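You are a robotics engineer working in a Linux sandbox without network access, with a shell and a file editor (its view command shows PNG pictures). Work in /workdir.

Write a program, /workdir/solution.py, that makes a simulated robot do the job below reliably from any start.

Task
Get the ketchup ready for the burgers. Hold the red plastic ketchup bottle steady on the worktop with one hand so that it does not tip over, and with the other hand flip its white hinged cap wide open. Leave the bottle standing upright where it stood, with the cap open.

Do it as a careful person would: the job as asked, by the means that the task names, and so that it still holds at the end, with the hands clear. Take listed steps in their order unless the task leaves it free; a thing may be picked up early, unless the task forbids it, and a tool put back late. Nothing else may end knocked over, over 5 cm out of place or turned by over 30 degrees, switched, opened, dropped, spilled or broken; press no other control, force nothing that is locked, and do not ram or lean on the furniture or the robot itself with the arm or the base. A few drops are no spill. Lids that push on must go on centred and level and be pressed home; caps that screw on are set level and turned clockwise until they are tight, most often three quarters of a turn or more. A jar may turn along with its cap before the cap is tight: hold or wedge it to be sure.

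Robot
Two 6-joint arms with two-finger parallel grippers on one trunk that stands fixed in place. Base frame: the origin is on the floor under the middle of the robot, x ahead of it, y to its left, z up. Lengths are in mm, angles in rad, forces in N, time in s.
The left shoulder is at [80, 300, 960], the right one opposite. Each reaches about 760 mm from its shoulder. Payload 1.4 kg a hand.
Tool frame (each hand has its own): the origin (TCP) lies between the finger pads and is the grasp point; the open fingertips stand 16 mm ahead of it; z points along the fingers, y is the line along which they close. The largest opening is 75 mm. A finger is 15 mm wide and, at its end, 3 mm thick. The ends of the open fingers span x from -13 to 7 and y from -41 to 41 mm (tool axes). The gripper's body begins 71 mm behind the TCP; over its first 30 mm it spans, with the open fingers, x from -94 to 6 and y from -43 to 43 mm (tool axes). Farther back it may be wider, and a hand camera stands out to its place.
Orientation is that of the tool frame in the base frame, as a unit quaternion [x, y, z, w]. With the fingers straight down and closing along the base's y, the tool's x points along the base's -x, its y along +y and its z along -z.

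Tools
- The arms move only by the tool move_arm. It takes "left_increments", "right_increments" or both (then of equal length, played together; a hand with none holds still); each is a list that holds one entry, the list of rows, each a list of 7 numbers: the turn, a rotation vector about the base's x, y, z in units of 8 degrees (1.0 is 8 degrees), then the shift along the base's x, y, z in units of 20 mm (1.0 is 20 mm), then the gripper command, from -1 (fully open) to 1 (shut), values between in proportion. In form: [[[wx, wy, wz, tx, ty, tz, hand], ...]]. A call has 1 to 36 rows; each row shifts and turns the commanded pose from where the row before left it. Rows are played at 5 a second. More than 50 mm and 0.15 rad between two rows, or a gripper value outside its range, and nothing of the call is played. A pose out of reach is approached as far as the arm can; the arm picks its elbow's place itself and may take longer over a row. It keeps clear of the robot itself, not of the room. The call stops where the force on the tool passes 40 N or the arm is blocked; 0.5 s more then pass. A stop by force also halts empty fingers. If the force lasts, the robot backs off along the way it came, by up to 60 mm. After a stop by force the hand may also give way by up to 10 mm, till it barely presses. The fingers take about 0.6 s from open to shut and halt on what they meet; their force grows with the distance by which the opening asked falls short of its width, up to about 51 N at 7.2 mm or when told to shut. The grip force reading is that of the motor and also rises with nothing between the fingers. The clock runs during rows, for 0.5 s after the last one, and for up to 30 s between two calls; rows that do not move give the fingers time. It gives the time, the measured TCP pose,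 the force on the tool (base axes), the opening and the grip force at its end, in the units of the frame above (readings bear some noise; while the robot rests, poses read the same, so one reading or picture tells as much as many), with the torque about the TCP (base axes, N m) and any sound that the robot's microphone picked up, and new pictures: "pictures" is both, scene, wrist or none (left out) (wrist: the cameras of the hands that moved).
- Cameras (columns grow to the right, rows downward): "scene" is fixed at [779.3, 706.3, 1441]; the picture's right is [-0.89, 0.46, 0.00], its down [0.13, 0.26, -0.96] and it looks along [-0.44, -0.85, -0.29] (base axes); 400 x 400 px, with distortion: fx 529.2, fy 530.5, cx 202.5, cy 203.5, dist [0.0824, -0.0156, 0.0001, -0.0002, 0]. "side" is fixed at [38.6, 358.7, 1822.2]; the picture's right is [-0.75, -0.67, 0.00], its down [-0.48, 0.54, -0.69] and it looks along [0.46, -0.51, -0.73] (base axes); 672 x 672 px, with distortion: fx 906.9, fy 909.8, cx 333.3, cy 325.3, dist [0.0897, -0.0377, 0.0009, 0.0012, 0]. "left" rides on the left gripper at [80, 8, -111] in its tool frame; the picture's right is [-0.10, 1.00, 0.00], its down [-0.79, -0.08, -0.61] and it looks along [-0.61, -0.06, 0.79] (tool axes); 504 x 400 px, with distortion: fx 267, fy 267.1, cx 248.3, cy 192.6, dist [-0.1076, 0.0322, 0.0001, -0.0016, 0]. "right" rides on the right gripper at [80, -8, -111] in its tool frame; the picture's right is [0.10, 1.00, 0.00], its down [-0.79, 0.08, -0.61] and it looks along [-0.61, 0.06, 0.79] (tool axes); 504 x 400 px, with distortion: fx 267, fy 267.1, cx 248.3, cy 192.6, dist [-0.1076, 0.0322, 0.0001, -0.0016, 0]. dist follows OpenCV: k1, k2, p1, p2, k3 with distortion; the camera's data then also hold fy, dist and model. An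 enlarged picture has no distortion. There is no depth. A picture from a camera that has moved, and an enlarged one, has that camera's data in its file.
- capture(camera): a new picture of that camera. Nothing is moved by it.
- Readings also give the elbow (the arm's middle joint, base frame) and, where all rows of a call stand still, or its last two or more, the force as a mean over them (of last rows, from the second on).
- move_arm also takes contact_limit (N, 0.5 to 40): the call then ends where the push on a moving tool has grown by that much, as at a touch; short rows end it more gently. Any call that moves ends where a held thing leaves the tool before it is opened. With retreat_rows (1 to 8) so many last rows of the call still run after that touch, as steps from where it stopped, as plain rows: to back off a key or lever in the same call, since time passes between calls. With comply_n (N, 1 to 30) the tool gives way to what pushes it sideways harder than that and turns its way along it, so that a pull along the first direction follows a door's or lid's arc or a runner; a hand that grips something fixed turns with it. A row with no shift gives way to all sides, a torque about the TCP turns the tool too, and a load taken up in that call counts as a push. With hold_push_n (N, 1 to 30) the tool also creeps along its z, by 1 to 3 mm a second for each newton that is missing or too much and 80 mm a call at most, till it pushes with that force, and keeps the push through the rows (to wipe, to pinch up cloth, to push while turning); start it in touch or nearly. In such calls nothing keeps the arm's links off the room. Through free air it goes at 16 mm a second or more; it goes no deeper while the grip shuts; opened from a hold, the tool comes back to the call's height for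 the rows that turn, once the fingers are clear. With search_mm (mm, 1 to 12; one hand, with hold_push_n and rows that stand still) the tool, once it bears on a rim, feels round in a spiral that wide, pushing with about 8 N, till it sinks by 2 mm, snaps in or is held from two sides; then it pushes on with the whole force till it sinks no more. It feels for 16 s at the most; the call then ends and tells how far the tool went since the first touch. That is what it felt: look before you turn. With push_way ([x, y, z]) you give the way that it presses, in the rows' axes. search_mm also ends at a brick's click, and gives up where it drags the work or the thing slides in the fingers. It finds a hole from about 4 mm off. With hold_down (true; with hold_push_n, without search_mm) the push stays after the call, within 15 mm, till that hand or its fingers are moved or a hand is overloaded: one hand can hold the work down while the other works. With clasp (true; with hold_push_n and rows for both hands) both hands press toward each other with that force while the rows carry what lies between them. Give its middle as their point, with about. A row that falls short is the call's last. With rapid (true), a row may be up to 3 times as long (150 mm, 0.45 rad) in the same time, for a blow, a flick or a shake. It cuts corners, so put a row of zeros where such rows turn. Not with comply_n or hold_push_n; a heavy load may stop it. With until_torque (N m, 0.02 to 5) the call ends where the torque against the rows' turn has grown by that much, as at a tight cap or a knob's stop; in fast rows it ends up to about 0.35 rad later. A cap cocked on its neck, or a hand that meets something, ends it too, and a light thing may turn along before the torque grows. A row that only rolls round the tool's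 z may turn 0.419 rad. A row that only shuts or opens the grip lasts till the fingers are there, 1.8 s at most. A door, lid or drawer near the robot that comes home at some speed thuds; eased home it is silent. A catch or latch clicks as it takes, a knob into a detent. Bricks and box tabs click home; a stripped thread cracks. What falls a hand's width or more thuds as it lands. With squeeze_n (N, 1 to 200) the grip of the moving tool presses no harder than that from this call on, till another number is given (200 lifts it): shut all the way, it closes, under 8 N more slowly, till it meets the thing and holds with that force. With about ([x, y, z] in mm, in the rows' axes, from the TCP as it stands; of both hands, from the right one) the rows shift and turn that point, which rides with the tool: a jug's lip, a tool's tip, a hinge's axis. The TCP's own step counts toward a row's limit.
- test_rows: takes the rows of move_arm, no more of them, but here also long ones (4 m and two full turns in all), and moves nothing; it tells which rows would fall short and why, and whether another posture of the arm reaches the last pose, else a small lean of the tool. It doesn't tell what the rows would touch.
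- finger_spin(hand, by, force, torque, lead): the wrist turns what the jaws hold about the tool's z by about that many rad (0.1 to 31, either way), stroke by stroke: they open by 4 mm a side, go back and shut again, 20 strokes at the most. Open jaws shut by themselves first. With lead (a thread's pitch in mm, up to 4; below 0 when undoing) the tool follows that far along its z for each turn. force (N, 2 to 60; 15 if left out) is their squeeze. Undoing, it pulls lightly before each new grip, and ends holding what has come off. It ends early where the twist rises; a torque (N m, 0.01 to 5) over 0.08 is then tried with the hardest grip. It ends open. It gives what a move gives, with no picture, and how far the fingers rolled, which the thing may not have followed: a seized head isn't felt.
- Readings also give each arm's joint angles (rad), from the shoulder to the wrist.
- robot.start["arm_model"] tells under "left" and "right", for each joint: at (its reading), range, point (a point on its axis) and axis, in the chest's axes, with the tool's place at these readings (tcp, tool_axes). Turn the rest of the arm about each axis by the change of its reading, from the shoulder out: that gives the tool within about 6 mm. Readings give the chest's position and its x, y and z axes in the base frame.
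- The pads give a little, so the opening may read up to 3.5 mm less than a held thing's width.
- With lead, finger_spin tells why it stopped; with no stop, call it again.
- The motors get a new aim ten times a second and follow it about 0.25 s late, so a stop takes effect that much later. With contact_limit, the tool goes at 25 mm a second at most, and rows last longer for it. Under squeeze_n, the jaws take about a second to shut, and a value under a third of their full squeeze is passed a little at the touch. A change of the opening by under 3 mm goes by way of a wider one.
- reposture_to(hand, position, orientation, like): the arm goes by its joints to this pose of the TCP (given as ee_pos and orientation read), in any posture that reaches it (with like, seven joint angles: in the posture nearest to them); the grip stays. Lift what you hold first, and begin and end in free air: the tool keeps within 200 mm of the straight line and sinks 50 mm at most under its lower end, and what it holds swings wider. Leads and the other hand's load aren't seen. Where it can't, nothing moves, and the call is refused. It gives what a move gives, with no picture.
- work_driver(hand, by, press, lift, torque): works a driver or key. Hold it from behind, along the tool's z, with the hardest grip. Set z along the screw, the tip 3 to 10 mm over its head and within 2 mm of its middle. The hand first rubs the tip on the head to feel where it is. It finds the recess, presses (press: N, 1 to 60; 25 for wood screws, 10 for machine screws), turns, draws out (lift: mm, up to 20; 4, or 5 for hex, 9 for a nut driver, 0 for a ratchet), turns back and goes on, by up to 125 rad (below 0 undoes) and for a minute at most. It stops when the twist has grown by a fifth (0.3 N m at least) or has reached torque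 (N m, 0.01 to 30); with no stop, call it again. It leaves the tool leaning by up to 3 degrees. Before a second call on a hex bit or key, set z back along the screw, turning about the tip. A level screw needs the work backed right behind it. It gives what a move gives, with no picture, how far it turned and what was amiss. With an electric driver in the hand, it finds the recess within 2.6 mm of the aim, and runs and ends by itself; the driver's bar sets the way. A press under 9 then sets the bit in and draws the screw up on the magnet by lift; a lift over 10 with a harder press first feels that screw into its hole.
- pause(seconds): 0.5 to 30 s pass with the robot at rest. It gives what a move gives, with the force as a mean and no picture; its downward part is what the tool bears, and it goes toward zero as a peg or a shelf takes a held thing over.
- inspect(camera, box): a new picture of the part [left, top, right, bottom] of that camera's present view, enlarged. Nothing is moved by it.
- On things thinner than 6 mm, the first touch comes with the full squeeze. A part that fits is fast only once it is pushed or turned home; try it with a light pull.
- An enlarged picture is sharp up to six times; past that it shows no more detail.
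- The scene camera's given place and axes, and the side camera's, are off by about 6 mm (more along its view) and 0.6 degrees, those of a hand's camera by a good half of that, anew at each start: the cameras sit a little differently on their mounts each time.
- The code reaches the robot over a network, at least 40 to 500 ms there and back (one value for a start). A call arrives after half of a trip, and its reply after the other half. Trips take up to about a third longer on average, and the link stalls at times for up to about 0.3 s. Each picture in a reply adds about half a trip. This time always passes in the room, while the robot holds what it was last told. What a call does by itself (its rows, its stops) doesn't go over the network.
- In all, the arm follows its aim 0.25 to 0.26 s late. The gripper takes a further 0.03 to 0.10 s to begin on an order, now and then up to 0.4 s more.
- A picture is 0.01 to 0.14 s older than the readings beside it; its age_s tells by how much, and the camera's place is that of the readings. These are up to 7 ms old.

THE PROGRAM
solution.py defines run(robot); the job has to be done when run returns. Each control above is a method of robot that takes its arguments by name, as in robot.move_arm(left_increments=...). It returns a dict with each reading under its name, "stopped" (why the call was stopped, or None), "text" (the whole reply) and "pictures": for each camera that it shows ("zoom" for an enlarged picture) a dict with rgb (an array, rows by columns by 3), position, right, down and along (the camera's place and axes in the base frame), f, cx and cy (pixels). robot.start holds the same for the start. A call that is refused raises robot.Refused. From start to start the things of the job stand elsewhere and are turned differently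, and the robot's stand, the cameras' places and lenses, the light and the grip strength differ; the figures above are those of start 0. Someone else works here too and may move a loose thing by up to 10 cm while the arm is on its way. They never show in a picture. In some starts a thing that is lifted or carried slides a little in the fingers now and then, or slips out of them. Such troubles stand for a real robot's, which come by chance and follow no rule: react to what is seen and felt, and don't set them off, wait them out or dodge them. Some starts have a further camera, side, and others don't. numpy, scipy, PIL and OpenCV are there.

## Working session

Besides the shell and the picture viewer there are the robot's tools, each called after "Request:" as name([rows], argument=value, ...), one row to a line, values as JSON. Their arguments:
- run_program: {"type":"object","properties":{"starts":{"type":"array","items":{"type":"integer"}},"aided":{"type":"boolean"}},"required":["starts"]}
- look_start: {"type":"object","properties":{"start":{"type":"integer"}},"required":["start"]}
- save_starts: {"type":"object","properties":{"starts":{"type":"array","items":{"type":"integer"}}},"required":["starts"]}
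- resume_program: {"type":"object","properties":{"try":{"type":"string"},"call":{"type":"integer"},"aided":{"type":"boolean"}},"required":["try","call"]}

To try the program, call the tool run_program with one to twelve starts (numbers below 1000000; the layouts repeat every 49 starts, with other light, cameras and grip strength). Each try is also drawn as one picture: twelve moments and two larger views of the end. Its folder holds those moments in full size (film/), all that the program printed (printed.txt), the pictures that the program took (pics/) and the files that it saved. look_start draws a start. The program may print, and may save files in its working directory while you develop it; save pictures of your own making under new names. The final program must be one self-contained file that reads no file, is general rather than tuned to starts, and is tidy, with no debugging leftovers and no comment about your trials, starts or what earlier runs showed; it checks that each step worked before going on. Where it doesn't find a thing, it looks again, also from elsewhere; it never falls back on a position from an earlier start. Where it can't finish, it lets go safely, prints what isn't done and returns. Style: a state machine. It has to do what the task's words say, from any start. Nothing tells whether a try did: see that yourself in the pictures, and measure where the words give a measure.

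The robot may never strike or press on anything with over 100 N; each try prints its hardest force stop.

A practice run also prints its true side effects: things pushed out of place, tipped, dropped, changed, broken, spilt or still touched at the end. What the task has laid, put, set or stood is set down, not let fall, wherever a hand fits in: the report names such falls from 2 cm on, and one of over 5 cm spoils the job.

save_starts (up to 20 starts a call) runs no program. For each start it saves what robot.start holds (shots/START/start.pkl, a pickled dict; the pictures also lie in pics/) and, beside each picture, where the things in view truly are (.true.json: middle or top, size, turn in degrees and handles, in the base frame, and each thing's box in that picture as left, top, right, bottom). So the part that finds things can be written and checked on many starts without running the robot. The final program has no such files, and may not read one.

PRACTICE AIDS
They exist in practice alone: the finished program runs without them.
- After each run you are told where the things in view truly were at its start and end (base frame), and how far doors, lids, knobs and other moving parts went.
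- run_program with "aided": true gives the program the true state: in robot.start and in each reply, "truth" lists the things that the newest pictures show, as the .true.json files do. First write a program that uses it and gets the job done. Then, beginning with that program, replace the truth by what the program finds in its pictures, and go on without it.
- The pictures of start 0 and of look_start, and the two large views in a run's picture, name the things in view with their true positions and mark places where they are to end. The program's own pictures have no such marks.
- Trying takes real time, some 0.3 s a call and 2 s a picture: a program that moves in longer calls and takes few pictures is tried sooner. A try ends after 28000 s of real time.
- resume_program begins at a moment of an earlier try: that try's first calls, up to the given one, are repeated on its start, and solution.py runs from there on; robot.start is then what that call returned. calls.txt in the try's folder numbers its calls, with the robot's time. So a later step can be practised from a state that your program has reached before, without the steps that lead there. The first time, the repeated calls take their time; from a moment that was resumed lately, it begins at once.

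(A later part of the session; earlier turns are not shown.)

```bash
cd /workdir && sed -n 1,520p solution.py
```

```text
"""Hold the ketchup bottle with one hand and flip its cap wide open with the other.

Lengths are in mm, angles in degrees, forces in N. The bottle's own frame has its origin in the
middle of the foot, x along the broad side, z up, the cap's tab toward -y and its hinge toward +y.
"""
from collections import Counter
from enum import Enum, auto
from itertools import product
from typing import NamedTuple

import cv2
import numpy as np
from scipy.interpolate import PchipInterpolator
from scipy.ndimage import map_coordinates
from scipy.spatial.transform import Rotation

UP = np.array([0.0, 0.0, 1.0])


# ---------------------------------------------------------------- geometry

def unit(v):
    return v / (np.linalg.norm(v, axis=-1, keepdims=True) + 1e-12)


def dot(a, b):
    return (a * b).sum(-1)


def paired(line):
    return np.stack([line[:-1], line[1:]], 1)


def lattice(extent, dimensions):
    return np.array(list(product(range(-extent, extent + 1), repeat=dimensions)))


def wrap(angle):
    return (angle + 180) % 360 - 180


def level(heading):
    return np.array([np.cos(np.radians(heading)), np.sin(np.radians(heading)), 0.0])


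def heading_of(v):
    return np.degrees(np.arctan2(v[1], v[0]))


def turned(axis, angle):
    return Rotation.from_euler(axis, angle, degrees=True).as_matrix()


def tool_axes(heading, pitch, roll=0.0):
    """Axes of a hand that points along heading and pitch degrees below the level."""
    return Rotation.from_euler("ZYZ", [heading, 90 + pitch, roll], degrees=True).as_matrix()


class Pose(NamedTuple):
    place: np.ndarray
    axes: np.ndarray

    def out(self, points):
        return np.asarray(points, float) @ self.axes.T + self.place

    def into(self, points):
        return (np.asarray(points, float) - self.place) @ self.axes

    def way_to(self, goal):
        turn = Rotation.from_matrix(goal.axes @ self.axes.T).as_rotvec(degrees=True)
        return turn, goal.place - self.place

    def halfway_to(self, goal):
        turn, shift = self.way_to(goal)
        half_turn = Rotation.from_rotvec(turn / 2, degrees=True).as_matrix()
        return Pose(self.place + shift / 2, half_turn @ self.axes)

    def shifted(self, shift):
        return Pose(self.place + shift, self.axes)

    def spun(self, angle):
        return Pose(self.place, self.axes @ turned("z", angle))

    @property
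    def yaw(self):
        return heading_of(self.axes[:, 0])


# ---------------------------------------------------------------- shapes

# height, half width, half depth and squareness of the body's cross-sections
SECTIONS = np.array([
    [0, 36.0, 23.0, 2.6], [5, 40.3, 24.9, 2.65], [20, 40.6, 25.7, 2.65], [40, 40.8, 26.2, 2.65],
    [60, 38.7, 25.6, 2.65], [75, 37.5, 25.1, 2.65], [90, 39.4, 25.6, 2.65],
    [110, 40.8, 25.9, 2.65], [128, 40.0, 25.3, 2.65], [140, 35.3, 22.3, 2.65],
    [152, 29.0, 19.8, 2.5], [165, 22.2, 19.8, 2.2], [175, 17.6, 17.8, 2.0], [182, 16.8, 16.8, 2.0]])
SECTION_AT = PchipInterpolator(SECTIONS[:, 0], SECTIONS[:, 1:])
# side (sign of y), lower edge, upper edge and share of the width; the larger is under the tab
LABELS = ((-1, 25.5, 112.0, 0.949), (1, 30.0, 98.9, 0.880))
CAP_RADIUS = 20.0
SHOULDER = 135.0
COLLAR_FOOT, COLLAR_TOP = 181.0, 197.0
HINGE = np.array([0.0, 20.5, 198.5])
LID_RIMS = (-1.0, 9.5)  # heights of the shut lid's lower and upper rim over the hinge
# corners of a finger's outline in the tool frame, with y counted from its pad
FINGER = np.array([[-17, 0.9, 3.5], [-4, 0.9, 16], [6.1, 1.0, 16], [6.1, 3.15, 16],
                   [6.1, 7.15, -9], [6.1, 11.85, -22]])


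def skin(z, bearing):
    a, b, n = np.moveaxis(SECTION_AT(z), -1, 0)
    r = (np.abs(np.cos(bearing) / a) ** n + np.abs(np.sin(bearing) / b) ** n) ** (-1 / n)
    return np.stack([r * np.cos(bearing), r * np.sin(bearing), z + 0 * r], -1)


def skin_and_normal(z, bearing):
    p = skin(z, bearing)
    return p, unit(np.cross(skin(z, bearing + 1e-3) - p, skin(z + 0.05, bearing) - p))


def label_span(z, share):
    a, b, n = np.moveaxis(SECTION_AT(z), -1, 0)
    return np.arctan2(a * share, b * (1 - share ** n) ** (1 / n))


def border_lines():
    """Points where the red ends on the skin, with normal, tangent and the way out of the red."""
    lines = [(np.full(56, 2.0), np.linspace(-np.pi, np.pi, 56, endpoint=False), -1, 0)]
    for side, low, high, share in LABELS:
        z, across = np.linspace(low + 3, high - 3, 24), np.linspace(-0.95, 0.95, 24)
        middle = side * np.pi / 2
        lines += [(z, middle + s * label_span(z, share), 0, -s) for s in (1, -1)]
        lines += [(np.full(24, h), middle + across * label_span(h, share), s, 0)
                  for h, s in ((low, 1), (high, -1))]
    parts = []
    for z, bearing, rise, swing in lines:
        p, normal = skin_and_normal(z, bearing)
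        out = skin(z + 0.1 * rise, bearing + 0.002 * swing) - p
        parts.append([p, normal, np.gradient(p, axis=0), out])
    return np.concatenate(parts, axis=1)


SKIN = skin_and_normal(np.arange(3, COLLAR_FOOT, 2.0)[:, None], np.linspace(0, 2 * np.pi, 121))
BORDERS = border_lines()


def red_outline(eye):
    """Edges of the red as seen from eye (bottle frame): points and the way out of the red."""
    p, n = SKIN
    facing = dot(eye - p, n)
    i, j = np.nonzero(facing[:, :-1] * facing[:, 1:] < 0)
    share = (facing[i, j] / (facing[i, j] - facing[i, j + 1]))[:, None]
    rim, rim_out = (a[i, j] + share * (a[i, j + 1] - a[i, j]) for a in (p, n))
    bare = np.ones(len(rim), bool)
    for side, low, high, width in LABELS:
        bearing = np.abs(np.arctan2(rim[:, 0], side * rim[:, 1]))
        bare &= ((rim[:, 2] < low - 2) | (rim[:, 2] > high + 2)
                 | (bearing > label_span(rim[:, 2], width) + 0.25))

    p, n, tangent, out = BORDERS
    view = unit(eye - p)
    across = np.cross(tangent, view)
    across *= np.sign(dot(across, out))[:, None]
    shown = dot(unit(view[:, :2]), unit(n[:, :2])) > 0.3
    points, ways = np.vstack([rim[bare], p[shown]]), np.vstack([rim_out[bare], across[shown]])

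    radius = SECTIONS[-1, 1]
    if eye[2] > COLLAR_FOOT:
        radius = CAP_RADIUS
        rise = (COLLAR_FOOT - points[:, 2:]) / (eye[2] - points[:, 2:])
        clear = np.linalg.norm((points + (eye - points) * rise)[:, :2], axis=1) > radius + 1.5
        points, ways = points[clear], ways[clear]
    bearing = np.arctan2(eye[1], eye[0]) + np.linspace(-0.85, 0.85, 30)
    collar = np.c_[radius * np.cos(bearing), radius * np.sin(bearing), np.full(30, COLLAR_FOOT)]
    across = np.cross(np.gradient(collar, axis=0), eye - collar)
    return np.vstack([points, collar]), unit(np.vstack([ways, across * np.sign(across[:, 2:])]))


def lid_outline(eye, angle, clear=0.0):
    """Pairs of points along the lid's edges that eye (bottle frame) sees clear of the collar."""
    lid = Pose(HINGE, turned("x", -angle))
    middle = -HINGE * [0, 1, 0]
    sight = lid.into(eye) - middle
    outward = np.array([level(bearing) for bearing in range(0, 361, 6)])
    ring = middle + CAP_RADIUS * outward
    near = outward[1:] @ sight > CAP_RADIUS
    low, high = LID_RIMS
    lines = [(ring + low * UP, near | (sight[2] < low)),
             (ring + high * UP, near | (sight[2] > high))]
    lines += [(point + np.linspace(low, high, 5)[:, None] * UP, slice(None))
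              for point in ring[1:][near != np.roll(near, -1)]]
    pairs = lid.out(np.vstack([paired(line)[shown] for line, shown in lines]))
    x, y, z = (pairs[:, :1] + unit(eye - pairs[:, :1]) * np.arange(0, 90, 1.5)[:, None]).T
    behind_collar = (np.hypot(x, y) < CAP_RADIUS + 2) & (z < COLLAR_TOP + clear)
    return pairs[~behind_collar.any(0)]


def finger_outline(width):
    """Pairs of points along the edges that a hand's camera sees of its fingers (tool frame)."""
    line = np.vstack([np.linspace(a, b, int(np.linalg.norm(b - a) / 2.5) + 1, endpoint=False)
                      for a, b in zip(FINGER, FINGER[1:])]) + [0, width / 2, 0]
    return np.vstack([paired(line), paired(line * [1, -1, 1])])


# ---------------------------------------------------------------- seeing

WARM_WHITE = np.array([1.1, 1.0, 0.89])  # the colour of white and grey things in a kitchen's light
RED = 0.24  # least (R - G) / (R + G + B) of the bottle's plastic
GOOD_FIT = 0.42  # least share of the outline that has to lie on red edges
FAIR_FIT = 0.28  # the same for the neck, which the grip bends
SCANT_FIT = 0.18  # the same with the bottle between the fingers
FAINT_EDGE = 0.006  # least relative change of brightness over a mm that counts as an edge
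CHANCE_MATCH = 0.27  # how well a line runs along edges that have nothing to do with it
CLEAR_FINGERS = 40  # least support for the fingers' outline


def sample(image, uv):
    return map_coordinates(image, [uv[..., 1], uv[..., 0]], order=1, mode="nearest")


def white_balance(picture):
    """Gains that undo the camera's colour cast, given that most of the room is white or grey."""
    pixels = picture["rgb"][::4, ::4].reshape(-1, 3)
    pixels = np.vstack([WARM_WHITE, pixels[(pixels.min(1) > 25) & (pixels.max(1) < 240)]])
    return WARM_WHITE / np.median(pixels / pixels[:, 1:2], 0)


class View:
    """A picture with its camera."""

    def __init__(self, picture, balance):
        self.rgb = (picture["rgb"] * balance).astype(np.float32)
        self.eye = np.array(picture["position"], float)
        self.axes = np.array([picture["right"], picture["down"], picture["along"]], float)
        self.focal = np.array([picture["f"], picture.get("fy", picture["f"])])
        self.centre = np.array([picture["cx"], picture["cy"]])
        self.dist = np.array(picture.get("dist", np.zeros(5)), float)
        self.size = np.array(self.rgb.shape[1::-1])
        smooth = cv2.GaussianBlur(self.rgb, (0, 0), 0.8)
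        self.red = smooth[..., 0] - 1.25 * smooth[..., 1]
        self.redness = (smooth[..., 0] - smooth[..., 1]) / (smooth.sum(2) + 20)

    def project(self, points):
        q = (np.asarray(points) - self.eye) @ self.axes.T
        x, y = np.moveaxis(q[..., :2] / np.maximum(q[..., 2:], 1), -1, 0)
        k1, k2, p1, p2, k3 = self.dist
        r2 = np.minimum(x * x + y * y, 2.5)
        k = 1 + r2 * (k1 + r2 * (k2 + r2 * k3))
        bent = [x * k + 2 * p1 * x * y + p2 * (r2 + 2 * x * x),
                y * k + 2 * p2 * x * y + p1 * (r2 + 2 * y * y)]
        return np.stack(bent, -1) * self.focal + self.centre

    def rays(self, uv):
        flat = (np.asarray(uv, float).reshape(-1, 1, 2) - self.centre) / self.focal
        xy = cv2.undistortPoints(flat, np.eye(3), self.dist).reshape(-1, 2)
        return unit(np.c_[xy, np.ones(len(xy))] @ self.axes)

    def scale(self, points):
        """Pixels to the mm at these points."""
        return self.focal[0] / np.maximum((points - self.eye) @ self.axes[2], 1)

    def inside(self, uv, margin=3):
        return ((uv > margin) & (uv < self.size - 1 - margin)).all(-1)


def red_edge_offsets(view, points, ways, reach):
    """Seek the end of the red along each way: offset in mm, way in the picture, whether found."""
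    uv, scale = view.project(points), view.scale(points)
    tangent = view.project(points + 0.2 * np.cross(ways, unit(points - view.eye))) - uv
    across = unit(np.c_[tangent[:, 1], -tangent[:, 0]])
    across *= np.sign(dot(across, view.project(points + 0.2 * ways) - uv))[:, None]
    span = int(reach * np.median(scale) + 2)
    steps = np.arange(-span - 4, span + 4.01, 0.5)
    track = uv[:, None] + across[:, None] * steps[None, :, None]
    red, redness = sample(view.red, track), sample(view.redness, track)
    steps, track = steps[8:-8], track[:, 8:-8]
    drop, before, after = red[:, 6:-10] - red[:, 10:-6], redness[:, 2:-14], redness[:, 14:-2]
    deeper = sample(view.redness, track - (across * 3 * scale[:, None])[:, None])
    edge = ((np.maximum(deeper, before) > 0.22) & (before > 0.14) & (drop > 5)
            & (after < np.minimum(0.6 * before, 0.25)) & view.inside(track))
    row = np.arange(len(points))
    best = np.argmax(np.where(edge, drop, -1) * (1 - 0.4 * np.abs(steps) / span), 1)
    found = edge[row, best] & (best > 0) & (best < len(steps) - 1)
    best = np.clip(best, 1, len(steps) - 2)
    a, b, c = drop[row, best - 1], drop[row, best], drop[row, best + 1]
    pixels = steps[best] + 0.5 * np.clip((a - c) / (2 * np.minimum(a - 2 * b + c, -1e-6)), -1, 1)
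    return pixels / scale, across, found


def shown_outline(view, bottle, above):
    points, ways = red_outline(bottle.into(view.eye))
    keep = (points[:, 2] >= above) & view.inside(view.project(bottle.out(points)))
    return bottle.out(points[keep]), ways[keep] @ bottle.axes.T


def fit_bottle(view, bottle, doubt, reaches=(8, 8, 6, 4, 3, 2, 1.5, 1.5), above=0.0):
    """Lay the bottle's outline on the red edges; gives its pose and the share of edges that fit.

    doubt is how far the given pose may be off: shift, tilt and yaw.
    """
    shift, tilt, yaw = doubt
    stiffness = 1 / np.r_[[shift] * 3, np.radians([tilt, tilt, yaw])] ** 2
    pivot = np.array([0, 0, (above + COLLAR_FOOT) / 2])
    total = np.zeros(6)
    for reach in reaches:
        points, ways = shown_outline(view, bottle, above)
        if len(points) < 30:
            return bottle, 0.0
        offsets, across, found = red_edge_offsets(view, points, ways, reach)
        if found.sum() < 15:
            return bottle, 0.0
        middle, uv = bottle.out(pivot), view.project(points)
        slope = np.stack([dot(view.project(points + 0.1 * e) - uv, across) for e in np.eye(3)], 1)
        slope *= 10 / view.scale(points)[:, None]
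        jacobian, offsets = np.c_[slope, np.cross(points - middle, slope)][found], offsets[found]
        prior, step = stiffness * reach ** 2, np.zeros(6)
        for width in (0.6, 0.6, 0.25, 0.25, 0.25, 0.25):
            weighed = jacobian.T / (1 + ((offsets - jacobian @ step) / (reach * width)) ** 2) ** 2
            step = np.linalg.solve(weighed @ jacobian + np.diag(prior),
                                   weighed @ offsets - prior * total)
        total += step
        axes = Rotation.from_rotvec(step[3:]).as_matrix() @ bottle.axes
        bottle = Pose(middle + step[:3] - axes @ pivot, axes)
    return bottle, np.sum(np.abs(offsets - jacobian @ step) < 0.8) / len(points)


def slide_bottle(view, bottle, span, above=0.0):
    """Shift the bottle, across the view mostly, to where its outline best encloses red."""
    points, ways = (a[::3] for a in shown_outline(view, bottle, above))
    if len(points) < 10:
        return bottle
    ahead = unit(points.mean(0) - view.eye)
    aside = unit(np.cross(ahead, UP))
    steps = np.arange(-span, span + 0.1, 3)
    grid = np.array(np.meshgrid(steps, steps, [-0.3 * span, 0, 0.3 * span])).reshape(3, -1).T
    shifts = grid @ np.array([aside, np.cross(aside, ahead), ahead])
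    mask = cv2.GaussianBlur((view.redness > RED).astype(np.float32), (0, 0), 1.5)
    inner, outer = (view.project(points + s * ways + shifts[:, None]) for s in (-3, 3))
    score = (sample(mask, inner) - sample(mask, outer)) * (view.inside(inner) & view.inside(outer))
    return Pose(bottle.place + shifts[np.argmax(score.sum(1))], bottle.axes)


def red_patches(view):
    """For the largest red patches: level direction, breadth and rise of the top (as slopes)."""
    _, patch, stats, _ = cv2.connectedComponentsWithStats((view.redness > RED).astype(np.uint8))
    area = stats[:, cv2.CC_STAT_AREA]
    for k in 1 + np.argsort(-area[1:])[:3]:
        if area[k] >= 100:
            rays = view.rays(np.argwhere(patch == k)[:, ::-1])
            ahead = unit(rays.mean(0) * [1, 1, 0])
            aside, rise = np.array([np.cross(UP, ahead), UP]) @ rays.T / (rays @ ahead)
            yield ahead, np.ptp(aside) + 3 / view.focal[0], rise.max()


def tab_evidence(view, bottle):
    """Above zero if the taller label, which is under the tab, lies where this pose has it."""
    evidence = 0.0
    for side in (-1, 1):
        bearing = side * np.pi / 2 + np.linspace(-0.9, 0.9, 19)
        p, n = skin_and_normal(np.array([[102.5], [104.0], [105.5]]), bearing[None])
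        uv = view.project(bottle.out(p))
        weight = np.maximum(dot(unit(bottle.into(view.eye) - p), n) - 0.15, 0) * view.inside(uv)
        evidence += side * np.mean(weight * np.sign(sample(view.redness, uv) - RED))
    return evidence


def find_bottle(view, tilt):
    """Seek the bottle in the whole view; gives its pose or None."""
    doubt = (100, tilt, 25)
    for ahead, breadth, rise in red_patches(view):
        tries = []
        for yaw in range(0, 360, 20):
            axes = turned("z", yaw)
            distance = np.ptp(SKIN[0] @ axes.T @ np.cross(UP, ahead)) / breadth
            guess = Pose(view.eye + distance * (ahead + rise * UP) - COLLAR_FOOT * UP, axes)
            tries.append(fit_bottle(view, guess, doubt, (14, 10, 8, 6, 4, 2.5, 1.5)))
        bottle = max(tries, key=lambda t: t[1])[0]
        if tab_evidence(view, bottle) < 0:
            bottle = bottle.spun(180)
        bottle, share = fit_bottle(view, bottle, doubt)
        if share > GOOD_FIT:
            return bottle
    return None


class Edges:
    """The directions of a picture's edges, however faint, at the scale of a thing near point."""

    def __init__(self, view, point):
        self.size, self.scale = view.size, view.scale(point)
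        smooth = cv2.GaussianBlur(view.rgb, (0, 0), 0.55 * self.scale)
        right, down = (cv2.Sobel(np.log(smooth + 20), -1, *order) * self.scale / 8
                       for order in ((1, 0), (0, 1)))
        grain = -((right + 1j * down) ** 2).mean(2)  # each edge's direction, as a doubled angle
        self.grain = grain / (np.abs(grain) + FAINT_EDGE ** 2)

    def support(self, ends):
        """How well short lines, given by their ends in pixels, run along the edges."""
        along = (ends[..., 1, :] - ends[..., 0, :]) @ [1, 1j] / self.scale
        u, v = np.clip(ends.mean(-2) + 0.5, 0, self.size - 1).astype(int).T
        match = np.maximum((self.grain[v, u].T * np.exp(-2j * np.angle(along))).real, 0) ** 4
        return dot(match - CHANCE_MATCH, np.abs(along))


def measure_lid(view, bottle, likely):
    """The angle at which the lid's outline lies best along the picture's edges.

    Angles outside the likely range need more evidence.
    """
    edges, shifts = Edges(view, bottle.out(HINGE)), lattice(6, 2)

    def score(angle, clear):
        ends = view.project(bottle.out(lid_outline(bottle.into(view.eye), angle, clear)))
        support = edges.support(ends + edges.scale * shifts[:, None, None])
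        return np.max(support - 0.3 * dot(shifts, shifts))

    # The collar's upper edge would pass for a shut lid's lower one, so it counts only in the end.
    rough = max(range(0, 151, 3), key=lambda angle: score(angle, 4) + 10 * (angle in likely))
    return max(range(max(rough - 9, 0), rough + 10, 3), key=lambda angle: score(angle, 0))


def locate_camera(view, hand, width):
    """The shift of a hand's camera (tool axes) that makes the fingers show where they are."""
    edges, fingers, shift = Edges(view, hand.place), finger_outline(width), np.zeros(3)
    for shifts in (1.75 * lattice(8, 3), 0.6 * lattice(5, 3)):
        support = edges.support(view.project(hand.out(fingers - shift - shifts[:, None, None])))
        shift += np.average(shifts, 0, np.exp((support - support.max()) / 3))
    return shift if support.max() > CLEAR_FINGERS else None


def box_around(view, point, radius):
    """The part of the view that shows radius mm around point."""
    half = int(min(radius * view.scale(point), view.size.min() / 2))
    u, v = np.clip(view.project(point), half, view.size - half).astype(int).tolist()
    return [u - half, v - half, u + half, v + half]


# ---------------------------------------------------------------- the arms

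FULL_OPENING = 75.0
UPPER_ARM, FOREARM, WRIST_LINK = 264.0, 252.0, 74.0
WRIST_IN_TOOL = np.array([-44.0, 0.0, -166.3])


class Arm:
    """One arm with its camera, and the bottle's pose as that arm's own readings have it."""

    def __init__(self, robot, side, readings):
        self.robot, self.side, self.readings = robot, side, readings
        self.base = np.array([60.0, 300.0 if side == "left" else -300.0, 960.0])
        self.opening = FULL_OPENING
        self.lean = np.eye(3)  # turns the orientation that is read into the true one
        self.mount = np.zeros(3)  # where the camera truly sits, from its given place (tool axes)
        self.balance = white_balance(robot.start["pictures"][side])
        self.bottle = None
        self.heading = self.pitch = 0.0  # how the hand points at the bottle, in the bottle's frame

    @property
    def pose(self):
        axes = Rotation.from_quat(self.readings[self.side + "_orientation"]).as_matrix()
        return Pose(np.array(self.readings[self.side + "_ee_pos"], float), self.lean @ axes)

    @property
    def width(self):
        return self.readings[self.side + "_grip_width"]

    @property
    def squeeze(self):
        return self.readings[self.side + "_grasp_force"]

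    def strain(self, pose):
        """Near 0 where the arm takes this pose with ease, from 1 on where it is at a limit."""
        wrist, ahead = pose.out(WRIST_IN_TOOL), pose.axes[:, 2]
        outward = unit((wrist - self.base) * [1, 1, 0])
        link = unit(dot(ahead, outward) * outward + ahead[2] * UP)
        span = wrist - WRIST_LINK * link - self.base - 20 * outward
        length = np.linalg.norm(span)
        cosine = (FOREARM ** 2 + length ** 2 - UPPER_ARM ** 2) / (2 * FOREARM * length)
        forearm = np.arctan2(span[2], dot(span, outward)) - np.arccos(np.clip(cosine, -1, 1))
        bend = np.degrees(forearm - np.arctan2(link[2], dot(link, outward))) - 14
        aside = np.degrees(np.arccos(min(dot(link, ahead), 1)))
        return max((length - 450) / 60, (abs(bend) - 50) / 35, (aside - 45) / 38, 0.0)

    def play(self, steps, **options):
        """Play rows given as (turn, shift); gives why the call was stopped, or None."""
        grip = float(np.clip(1 - 2 * self.opening / FULL_OPENING, -1, 1))
        rows = [np.r_[np.asarray(turn) / 8, np.asarray(shift) / 20, grip].tolist()
                for turn, shift in steps]
        reply = self.robot.move_arm(**{self.side + "_increments": [rows]}, **options)
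        self.readings.update(reply)
        return reply["stopped"]

    def shift(self, shifts, **options):
        return self.play([(np.zeros(3), shift) for shift in shifts], **options)

    def grip(self, opening, rows=1, **options):
        self.opening = opening
        return self.shift(np.zeros((rows, 3)), **options)

    def spread(self, opening):
        """Open the fingers; a stop by force halts them, so they are told again."""
        for _ in range(6):
            self.grip(opening)
            if self.width > opening - 3:
                return True
        return False

    def follow(self, poses):
        return self.play([a.way_to(b) for a, b in zip(poses, poses[1:])])

    def move(self, goal, step=25.0, **options):
        turn, shift = self.pose.way_to(goal)
        rows = int(min(36, 1 + max(np.linalg.norm(shift) / step, np.linalg.norm(turn) / 6)))
        return self.play([(turn / rows, shift / rows)] * rows, **options)

    def settle(self, goal, within=1.5, tries=4, step=15.0):
        """The joints are soft, so the rest of the way is asked for again till the hand is there."""
        for _ in range(tries):
            self.move(goal, step)
            if np.linalg.norm(goal.place - self.pose.place) < within:
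```

```bash
cd /workdir && sed -n 520,1004p solution.py
```

```text
            if np.linalg.norm(goal.place - self.pose.place) < within:
                break
        return np.linalg.norm(goal.place - self.pose.place)

    def corrected(self, picture):
        view, pose = View(picture, self.balance), self.pose
        view.eye = pose.out(self.mount) + self.lean @ (view.eye - pose.place)
        view.axes = view.axes @ self.lean.T
        return view

    def look(self):
        return self.corrected(self.robot.capture(camera=self.side)["pictures"][self.side])

    def look_closer(self, view, point, radius):
        reply = self.robot.inspect(camera=self.side, box=box_around(view, point, radius))
        return self.corrected(reply["pictures"]["zoom"])

    def learn_mount(self, view):
        """Find where the camera sits on the hand; tells whether the fingers showed well enough."""
        shift = locate_camera(view, self.pose, self.width)
        if shift is not None:
            self.mount = self.mount + shift
        return shift is not None

    def learn_lean(self, bottle):
        """The bottle stands upright, so the tilt that it shows is the hand's own."""
        tilt = Rotation.align_vectors([UP], [bottle.axes[:, 2]])[0].as_matrix()
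        hand = self.pose.place
        self.lean = tilt @ self.lean
        self.bottle = Pose(hand + tilt @ (bottle.place - hand), tilt @ bottle.axes)

    def at(self, back, height, around=0.0, least_pitch=0.0):
        """Pose of the hand that points at the bottle's axis, back mm short of it."""
        heading = self.heading + around
        return Pose(self.bottle.out(height * UP - back * level(heading)),
                    self.bottle.axes @ tool_axes(heading, max(self.pitch, least_pitch)))

    def draw_back(self, back):
        """Draw a hand that is near the bottle straight back, to back mm short of its axis."""
        (place, axes), ahead = self.pose, self.bottle.axes @ level(self.heading)
        rest = back + dot(place - self.bottle.place, ahead)
        if rest > 0 and np.linalg.norm((place - self.bottle.place)[:2]) < 150:
            self.move(Pose(place - rest * ahead, axes), 15)

    def lookout(self, heading):
        """A pose near the robot, over the worktop's edge, from which the camera surveys it."""
        return Pose(self.base + 215 * level(heading) + 130 * UP, tool_axes(heading, 35))

    def retire(self):
        self.draw_back(90)
        self.move(self.lookout(heading_of(self.bottle.place - self.base)), 30)

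    def seek(self, heading):
        """Seek the bottle around that heading; gives the evidence for its tab's side, or None."""
        for aside in (0, -20, 20):
            self.move(self.lookout(heading + aside), 40)
            view = self.look()
            bottle = find_bottle(view, 5)
            if bottle is not None:
                view = self.look_closer(view, bottle.out(100 * UP), 140)
                bottle = find_bottle(view, 5)
            if bottle is not None:
                self.learn_lean(bottle)
                return tab_evidence(view, bottle)
        return None

    def sight_held(self, back, height):
        """The pose of the bottle held at that place; it may have swung about the fingers."""
        view, grip = self.look(), self.pose.place + back * self.bottle.axes @ level(self.heading)
        fits = [fit_bottle(view, Pose(grip - height * axes[:, 2], axes), (8, 10, 5))
                for axes in self.bottle.axes @ turned("xy", 8 * lattice(1, 2))]
        bottle, share = max(fits, key=lambda fit: fit[1] - 0.6 * np.hypot(*fit[0].axes[:2, 2]))
        return bottle if share > SCANT_FIT else None

    def track(self, span):
        """Follow the free bottle; tells whether it shows within span mm of where it was."""
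        view, doubt = self.look(), np.array([15, 4, 6]) * span / 30
        stayed = fit_bottle(view, self.bottle, doubt)
        moved = fit_bottle(view, slide_bottle(view, self.bottle, span), doubt)
        bottle, share = moved if moved[1] > stayed[1] + 0.05 else stayed
        enclosed = np.linalg.norm(self.bottle.into(self.pose.place)[:2]) < 40
        if share < (SCANT_FIT if enclosed else GOOD_FIT):
            return False
        self.learn_lean(bottle)
        return True

    def come_to(self, place):
        """Go to a place before the bottle, looking on the way; tells whether it is still there."""
        self.move(self.pose.halfway_to(self.at(*place)))
        if not self.track(40):
            return False
        self.move(self.at(*place))
        return self.track(40)

    def track_neck(self, span=15):
        """Follow the neck, which bends when the bottle is held; gives the close view or None."""
        view, doubt = self.look(), (span / 3, 3, 1)
        guess = slide_bottle(view, self.bottle, span, SHOULDER)
        guess = fit_bottle(view, guess, doubt, above=SHOULDER)[0]
        view = self.look_closer(view, guess.out(190 * UP), 65)
        bottle, share = fit_bottle(view, guess, doubt, (4, 3, 2, 1.5, 1.5), SHOULDER)
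        if share < FAIR_FIT:
            return None
        neck = COLLAR_FOOT * UP
        self.bottle = self.bottle.shifted(bottle.out(neck) - self.bottle.out(neck))
        return view


# ---------------------------------------------------------------- the job

# places of a hand: mm short of the bottle's axis, and height over the worktop
FAR_FROM_BODY = (115, 145)
BEFORE_BODY = (70, 122)
ON_BODY = (9, 117)
FAR_FROM_CAP = (90, 185)
CLEAR_OF_CAP = (90, 245)
BEFORE_CAP = (65, 222)
BESIDE_CAP = (45, 182)
ON_CAP = (3, 179)
PINCH_PLACES = (ON_CAP, (10, 178), (14, 181), (9, 173))  # taken in turn while the catch holds

HOLD_FORCE, FULL_FORCE = 25, 200
PINCH_PITCHES = (20, 15, 10, 5)  # the steeper the hand, the better its pads get under the lid
AROUND_CAP, PINCHED = 62, 26  # openings of the fingers at the cap
UNLATCHED, GAPING, SWUNG, WIDE_OPEN, FULLY_OPEN = 11, 32, 121, 132, 146  # angles of the lid
IN_PLACE = 20  # how far from where it stood the bottle may be left
SAFE_OVERHANG = 14  # of the grip over the foot; the bottle rights itself from that much


class State(Enum):
    WAKE = auto()
    SURVEY = auto()
    PLAN = auto()
    APPROACH = auto()
    HOLD = auto()
    EXAMINE = auto()
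    UNLATCH = auto()
    LIFT = auto()
    SWING = auto()
    RELEASE = auto()
    CHECK_BOTTLE = auto()
    PUT_BACK = auto()
    CHECK_CAP = auto()
    RESTART = auto()
    GIVE_UP = auto()
    END = auto()


MOST_VISITS = {State.SURVEY: 6, State.EXAMINE: 60, State.UNLATCH: 18, State.LIFT: 22,
               State.SWING: 14, State.PUT_BACK: 2}


class Job:
    """Each state is a method that acts, checks how that went and gives the next state."""

    def __init__(self, robot):
        self.robot = robot
        readings = dict(robot.start)
        self.arms = [Arm(robot, side, readings) for side in ("left", "right")]
        self.holder = self.opener = None
        self.home = None  # where the bottle stood, as the holder sees it from afar
        self.grip_height = None  # the holder's height when it took the standing bottle
        self.turn_needed = self.turn_made = 0.0
        self.lid_angle = 0.0
        self.likely_angles = range(GAPING)  # where the lid is expected after the last stroke
        self.swings = 0  # since the last pinch
        self.lack = "the cap is not open"
        self.visits = Counter()

    def run(self):
        state = State.WAKE
        while state is not State.END:
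            self.visits[state] += 1
            if self.visits[state] > MOST_VISITS.get(state, np.inf):
                state = State.GIVE_UP
            try:
                state = getattr(self, state.name.lower())()
            except self.robot.Refused as refusal:
                print(f"The robot refused a call: {refusal}")
                state = State.END if state is State.GIVE_UP else State.GIVE_UP

    # ------------------------------------------------------------ states

    def wake(self):
        for arm in self.arms:
            mounted = arm.learn_mount(arm.corrected(self.robot.start["pictures"][arm.side]))
            place, axes = arm.pose
            outward = heading_of(place - arm.base)
            rise = max(arm.base[2] + 40 - place[2], 60)
            arm.move(Pose(place + rise * UP - 20 * level(outward), axes), 40)
            arm.move(arm.lookout(outward), 40)
            if not mounted:
                arm.learn_mount(arm.look())
        return State.SURVEY

    def survey(self):
        """Each arm finds the bottle with its own camera, as the arms' readings do not agree."""
        place, evidence = self.rough_place(), []
        for arm in self.arms:
            inward = -30 * np.sign(arm.base[1])
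            evidence.append(arm.seek(inward if place is None else heading_of(place - arm.base)))
            if evidence[-1] is None:
                self.lack = "no upright ketchup bottle is in sight, so its cap was not opened"
                return State.SURVEY
            place = arm.bottle.place
        surer = self.arms[int(np.argmax(evidence))].bottle
        for arm in self.arms:
            if abs(wrap(arm.bottle.yaw - surer.yaw)) > 90:
                arm.bottle = arm.bottle.spun(180)
        return State.PLAN

    def plan(self):
        choices = [(arms, turn, aside, pitch)
                   for arms in (self.arms, self.arms[::-1]) for pitch in (0, 10, 20)
                   for aside in range(30, 111, 10) for turn in range(-15, min(aside + 31, 71), 5)]
        self.assign(*min(choices, key=self.awkwardness))
        return State.APPROACH

    def approach(self):
        holder, opener = self.holder, self.opener
        self.lack = "no hold was got on the bottle, so its cap was not opened"
        if not opener.come_to(FAR_FROM_CAP):
            return State.RESTART
        opener.move(opener.at(*CLEAR_OF_CAP))
        if not holder.come_to(FAR_FROM_BODY):
            return State.RESTART
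        self.home = holder.bottle.place
        return State.HOLD

    def hold(self):
        """Grip the bottle's body and turn its tab toward the other hand."""
        if not self.take_hold():
            return State.RESTART
        self.lack = "the bottle could not be turned for its cap to be opened"
        if not self.turn_bottle(self.turn_needed):
            return State.RESTART
        self.holder.grip(self.holder.width - 3.5)  # no further, as the bottle goes soft when open
        return State.EXAMINE

    def examine(self):
        """Check the hold, measure the lid's angle and choose the stroke that suits it."""
        opener = self.opener
        if not self.holding():
            return State.RESTART
        self.steady()
        opener.opening = FULL_OPENING
        opener.settle(opener.at(*BEFORE_CAP), 5, 2)
        view = opener.track_neck() or opener.track_neck(60)
        if view is None:
            opener.move(opener.at(*FAR_FROM_CAP))
            return State.EXAMINE if opener.track_neck(60) else State.RESTART
        self.read_lid(opener, view)
        if self.lid_angle < UNLATCHED and self.visits[State.UNLATCH] <= self.visits[State.LIFT]:
            return State.UNLATCH
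        if self.lid_angle < GAPING:
            return State.LIFT
        if self.swings < 3:
            return State.SWING if self.lid_angle < FULLY_OPEN else State.RELEASE
        if self.lid_angle < SWUNG:  # an outline that no swing moves belongs to the background
            return State.UNLATCH
        return State.SWING if self.lid_angle < WIDE_OPEN else State.RELEASE

    def unlatch(self):
        """Pinch the collar and slide up, so that the pads push the lid off its catch."""
        opener = self.opener
        self.likely_angles, self.swings = range(SWUNG), 0
        pitch = next((pitch for pitch in PINCH_PITCHES
                      if opener.strain(opener.at(*ON_CAP, least_pitch=pitch)) < 0.85), 0)
        place = PINCH_PLACES[(self.visits[State.UNLATCH] - 1) % len(PINCH_PLACES)]
        opener.opening = AROUND_CAP
        opener.settle(opener.at(*BESIDE_CAP, least_pitch=pitch), 3, 2)
        opener.track_neck()
        if opener.settle(opener.at(*place, least_pitch=pitch), 2, 4) < 12:
            opener.opening = PINCHED
            opener.shift([0 * UP] * 2 + [15 * UP] * 3, squeeze_n=FULL_FORCE)
            opener.opening = AROUND_CAP
            opener.shift([15 * UP])
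            if not opener.spread(AROUND_CAP):
                self.lack = "the fingers did not come off the cap, which is not wide open"
                return State.RESTART
        opener.draw_back(BEFORE_CAP[0])
        return State.EXAMINE

    def lift(self):
        """Run a fingertip up the collar's front, under the tab."""
        opener = self.opener
        self.likely_angles = range(SWUNG)
        opener.settle(self.fingertip_at(15, -36, 176), 3, 2)
        opener.track_neck()
        opener.settle(self.fingertip_at(-2, -22, 172), 1.5, 3)
        inward = opener.bottle.axes[:, 1]
        for _ in range(4):
            opener.shift([14 * UP + 2.5 * inward] * 2)
            if opener.pose.place[2] > self.fingertip_at(0, -20, 198).place[2]:
                break
        opener.shift([7 * UP + 8 * inward] * 3)
        opener.draw_back(BEFORE_CAP[0])
        return State.EXAMINE

    def swing(self):
        """Push the lid over with a fingertip, which passes in under its rim and over the spout."""
        opener = self.opener
        self.likely_angles, self.swings = range(GAPING, 180), self.swings + 1
        entry = np.clip(180 + 41 * np.sin(np.radians(min(self.lid_angle, 90))), 202, 212)
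        finish = 202 if self.lid_angle > SWUNG else 206
        opener.settle(self.fingertip_at(10, -36, entry + 2), 5, 2)
        opener.move(self.fingertip_at(-3, -35, entry + 2))
        opener.settle(self.fingertip_at(-3, -28, entry), 3, 4)
        for y in range(-22, 48, 7):  # in short steps, as the height strays on long ones
            height = np.interp(y, (-15, -2, 30, 48), (entry, 212, 213, finish))
            opener.move(self.fingertip_at(-3, y, height))
        opener.settle(self.fingertip_at(-3, 48, finish), 4, 2)
        opener.move(self.fingertip_at(5, 15, 250))
        opener.draw_back(BEFORE_CAP[0])
        return State.EXAMINE

    def release(self):
        self.lack = "the fingers did not come off the bottle"
        return State.CHECK_BOTTLE if self.let_go() else State.GIVE_UP

    def check_bottle(self):
        holder = self.holder
        holder.move(holder.at(*FAR_FROM_BODY))
        if not holder.track(40):
            found = holder.seek(heading_of(self.home - holder.base)) is not None
            if not (found and holder.come_to(FAR_FROM_BODY)):
                self.lack = "the bottle is not seen standing upright"
                return State.GIVE_UP
        away = np.linalg.norm((self.home - holder.bottle.place)[:2])
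        self.lack = f"the bottle stands about {away:.0f} mm from where it stood"
        return State.PUT_BACK if away > IN_PLACE else State.CHECK_CAP

    def put_back(self):
        """Slide the bottle home, with most of its weight taken off its foot."""
        holder = self.holder
        way = (self.home - holder.bottle.place) * [1, 1, 0]
        if self.take_hold():
            holder.shift([6 * UP] * 3 + [way / 8] * 8 + [-6 * UP] * 3)
            holder.bottle = holder.bottle.shifted(way)
        return State.RELEASE

    def check_cap(self):
        holder = self.holder
        holder.settle(holder.at(*FAR_FROM_CAP), 5, 2)
        view = holder.track_neck()
        if view is None or self.read_lid(holder, view) < WIDE_OPEN:
            return State.RESTART
        holder.retire()
        print(f"Done: the bottle stands in place, its cap about {self.lid_angle} degrees open.")
        return State.END

    def restart(self):
        if not self.let_go():
            return State.GIVE_UP
        self.holder.retire()
        return State.SURVEY

    def give_up(self):
        print(f"Not done: {self.lack}.")
        if self.holder and self.let_go():
            self.holder.retire()
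        return State.END

    # ------------------------------------------------------------ looking and planning

    def rough_place(self):
        for camera in ("scene", "side"):
            if camera in self.robot.start["pictures"]:
                picture = self.robot.capture(camera=camera)["pictures"][camera]
                bottle = find_bottle(View(picture, white_balance(picture)), 1)
                if bottle is not None:
                    return bottle.place
        return None

    def read_lid(self, arm, view):
        self.lid_angle = measure_lid(view, arm.bottle, self.likely_angles)
        self.lack = f"the cap is open by only about {self.lid_angle} degrees"
        return self.lid_angle

    def assign(self, arms, turn, aside, pitch):
        """The holder faces a narrow side; the opener comes that far aside from facing the tab."""
        self.holder, self.opener = holder, opener = arms
        outward = heading_of(holder.bottle.place - holder.base)
        holder.heading = 0 if abs(wrap(holder.bottle.yaw - outward)) < 90 else 180
        self.turn_needed = -turn * np.sign(holder.base[1])
        opener.heading = 90 + aside * level(holder.heading)[0] + self.turn_needed
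        holder.pitch, opener.pitch = 0, pitch

    def awkwardness(self, choice):
        """Grows as the arms near their limits or spread out toward the things at the sides."""
        self.assign(*choice)
        (holder, opener), turn, aside, pitch = choice
        cost = 0.012 * abs(turn) - 0.004 * pitch
        cost += 0.02 * max(60 - aside, 0) + (max(aside - 95, 0) / 18) ** 2
        hingeward = opener.bottle.spun(self.turn_needed).axes[:, 1]
        past_hinge = opener.at(0, 220).shifted((44 + 39 * np.sin(np.radians(aside))) * hingeward)
        for arm, pose in ((holder, holder.at(*FAR_FROM_BODY)), (holder, holder.at(*ON_BODY)),
                          (holder, holder.at(*ON_BODY, self.turn_needed)),
                          (opener, opener.at(*FAR_FROM_CAP)), (opener, opener.at(*CLEAR_OF_CAP)),
                          (opener, opener.at(*ON_CAP, least_pitch=10)),
                          (opener, opener.at(0, 230)), (opener, past_hinge)):
            sprawl = abs(pose.out(WRIST_IN_TOOL)[1]) - abs(arm.base[1]) + 50
            cost += arm.strain(pose) ** 8 + (max(sprawl, 0) / 90) ** 2
        return cost

    def fingertip_at(self, short, y, height):
        """Pose of the open hand that puts the fingertip on the tab's side there."""
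        opener, side = self.opener, level(self.holder.heading)[0]
        axes = opener.at(0, 0).axes
        tip = opener.bottle.out([-short * level(opener.heading)[0], y, height])
        return Pose(tip - axes @ [6.5, side * 39, 16], axes)

    # ------------------------------------------------------------ holding

    def holding(self):
        return self.holder.squeeze > 4 and 25 < self.holder.width < 60

    def take_hold(self):
        holder = self.holder
        for place, span in ((BEFORE_BODY, 20), (ON_BODY, 9)):
            holder.settle(holder.at(*place), span / 5, 3)
            if not holder.track(span):
                return False
        if holder.settle(holder.at(*ON_BODY)) > 20:
            return False
        holder.grip(0, squeeze_n=HOLD_FORCE)
        self.grip_height = holder.pose.place[2]
        return self.holding()

    def turn_bottle(self, goal):
        """Turn the held bottle on its foot, to goal degrees from how it stood; tells if it did."""
        holder = self.holder
        for _ in range(3):
            rest = goal - self.turn_made
            if abs(rest) < 8:
                return True
            angles = np.linspace(0, rest, int(abs(rest) / 5) + 2)
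            holder.follow([holder.at(*ON_BODY, around) for around in angles])
            turn, shift = holder.at(*ON_BODY).way_to(holder.pose)
            holder.bottle = holder.bottle.shifted(shift * UP)  # heights read anew in a new posture
            for arm in self.arms:
                arm.bottle = arm.bottle.spun(turn[2])
            self.opener.heading -= turn[2]
            self.turn_made += turn[2]
            self.steady()
        return abs(goal - self.turn_made) < 20

    def steady(self):
        holder = self.holder
        goal = holder.at(*ON_BODY)
        if np.linalg.norm(goal.place - holder.pose.place) > 3:
            holder.move(goal, 8)

    def straighten(self):
        """Bring the holder down over the bottle's foot, so that it does not tip when let go."""
        holder, most = self.holder, np.inf
        for _ in range(3):
            bottle = holder.sight_held(*ON_BODY)
            if bottle is None:
                return
            overhang = ON_BODY[1] * bottle.axes[:, 2] * [1, 1, 0]
            if not SAFE_OVERHANG < np.linalg.norm(overhang) < most:
                return
            most = 0.8 * np.linalg.norm(overhang)  # if it shrinks less, the foot is being dragged
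            raised = max(holder.pose.place[2] - self.grip_height, 0)
            holder.shift([-(raised + 10) * UP] + [-overhang / 3] * 3 + [0 * UP, 10 * UP])

    def let_go(self):
        """Take both hands off the bottle; tells whether their fingers came open."""
        holder, opener = self.holder, self.opener
        if opener.opening < FULL_OPENING and not opener.spread(FULL_OPENING):
            return False
        opener.retire()
        if self.holding():
            self.turn_bottle(0)
            self.straighten()
        self.turn_made = 0.0
        if not holder.spread(FULL_OPENING):  # at once, as the soft wall catches on a slow finger
            return False
        holder.draw_back(FAR_FROM_CAP[0])
        return True


def run(robot):
    Job(robot).run()
```

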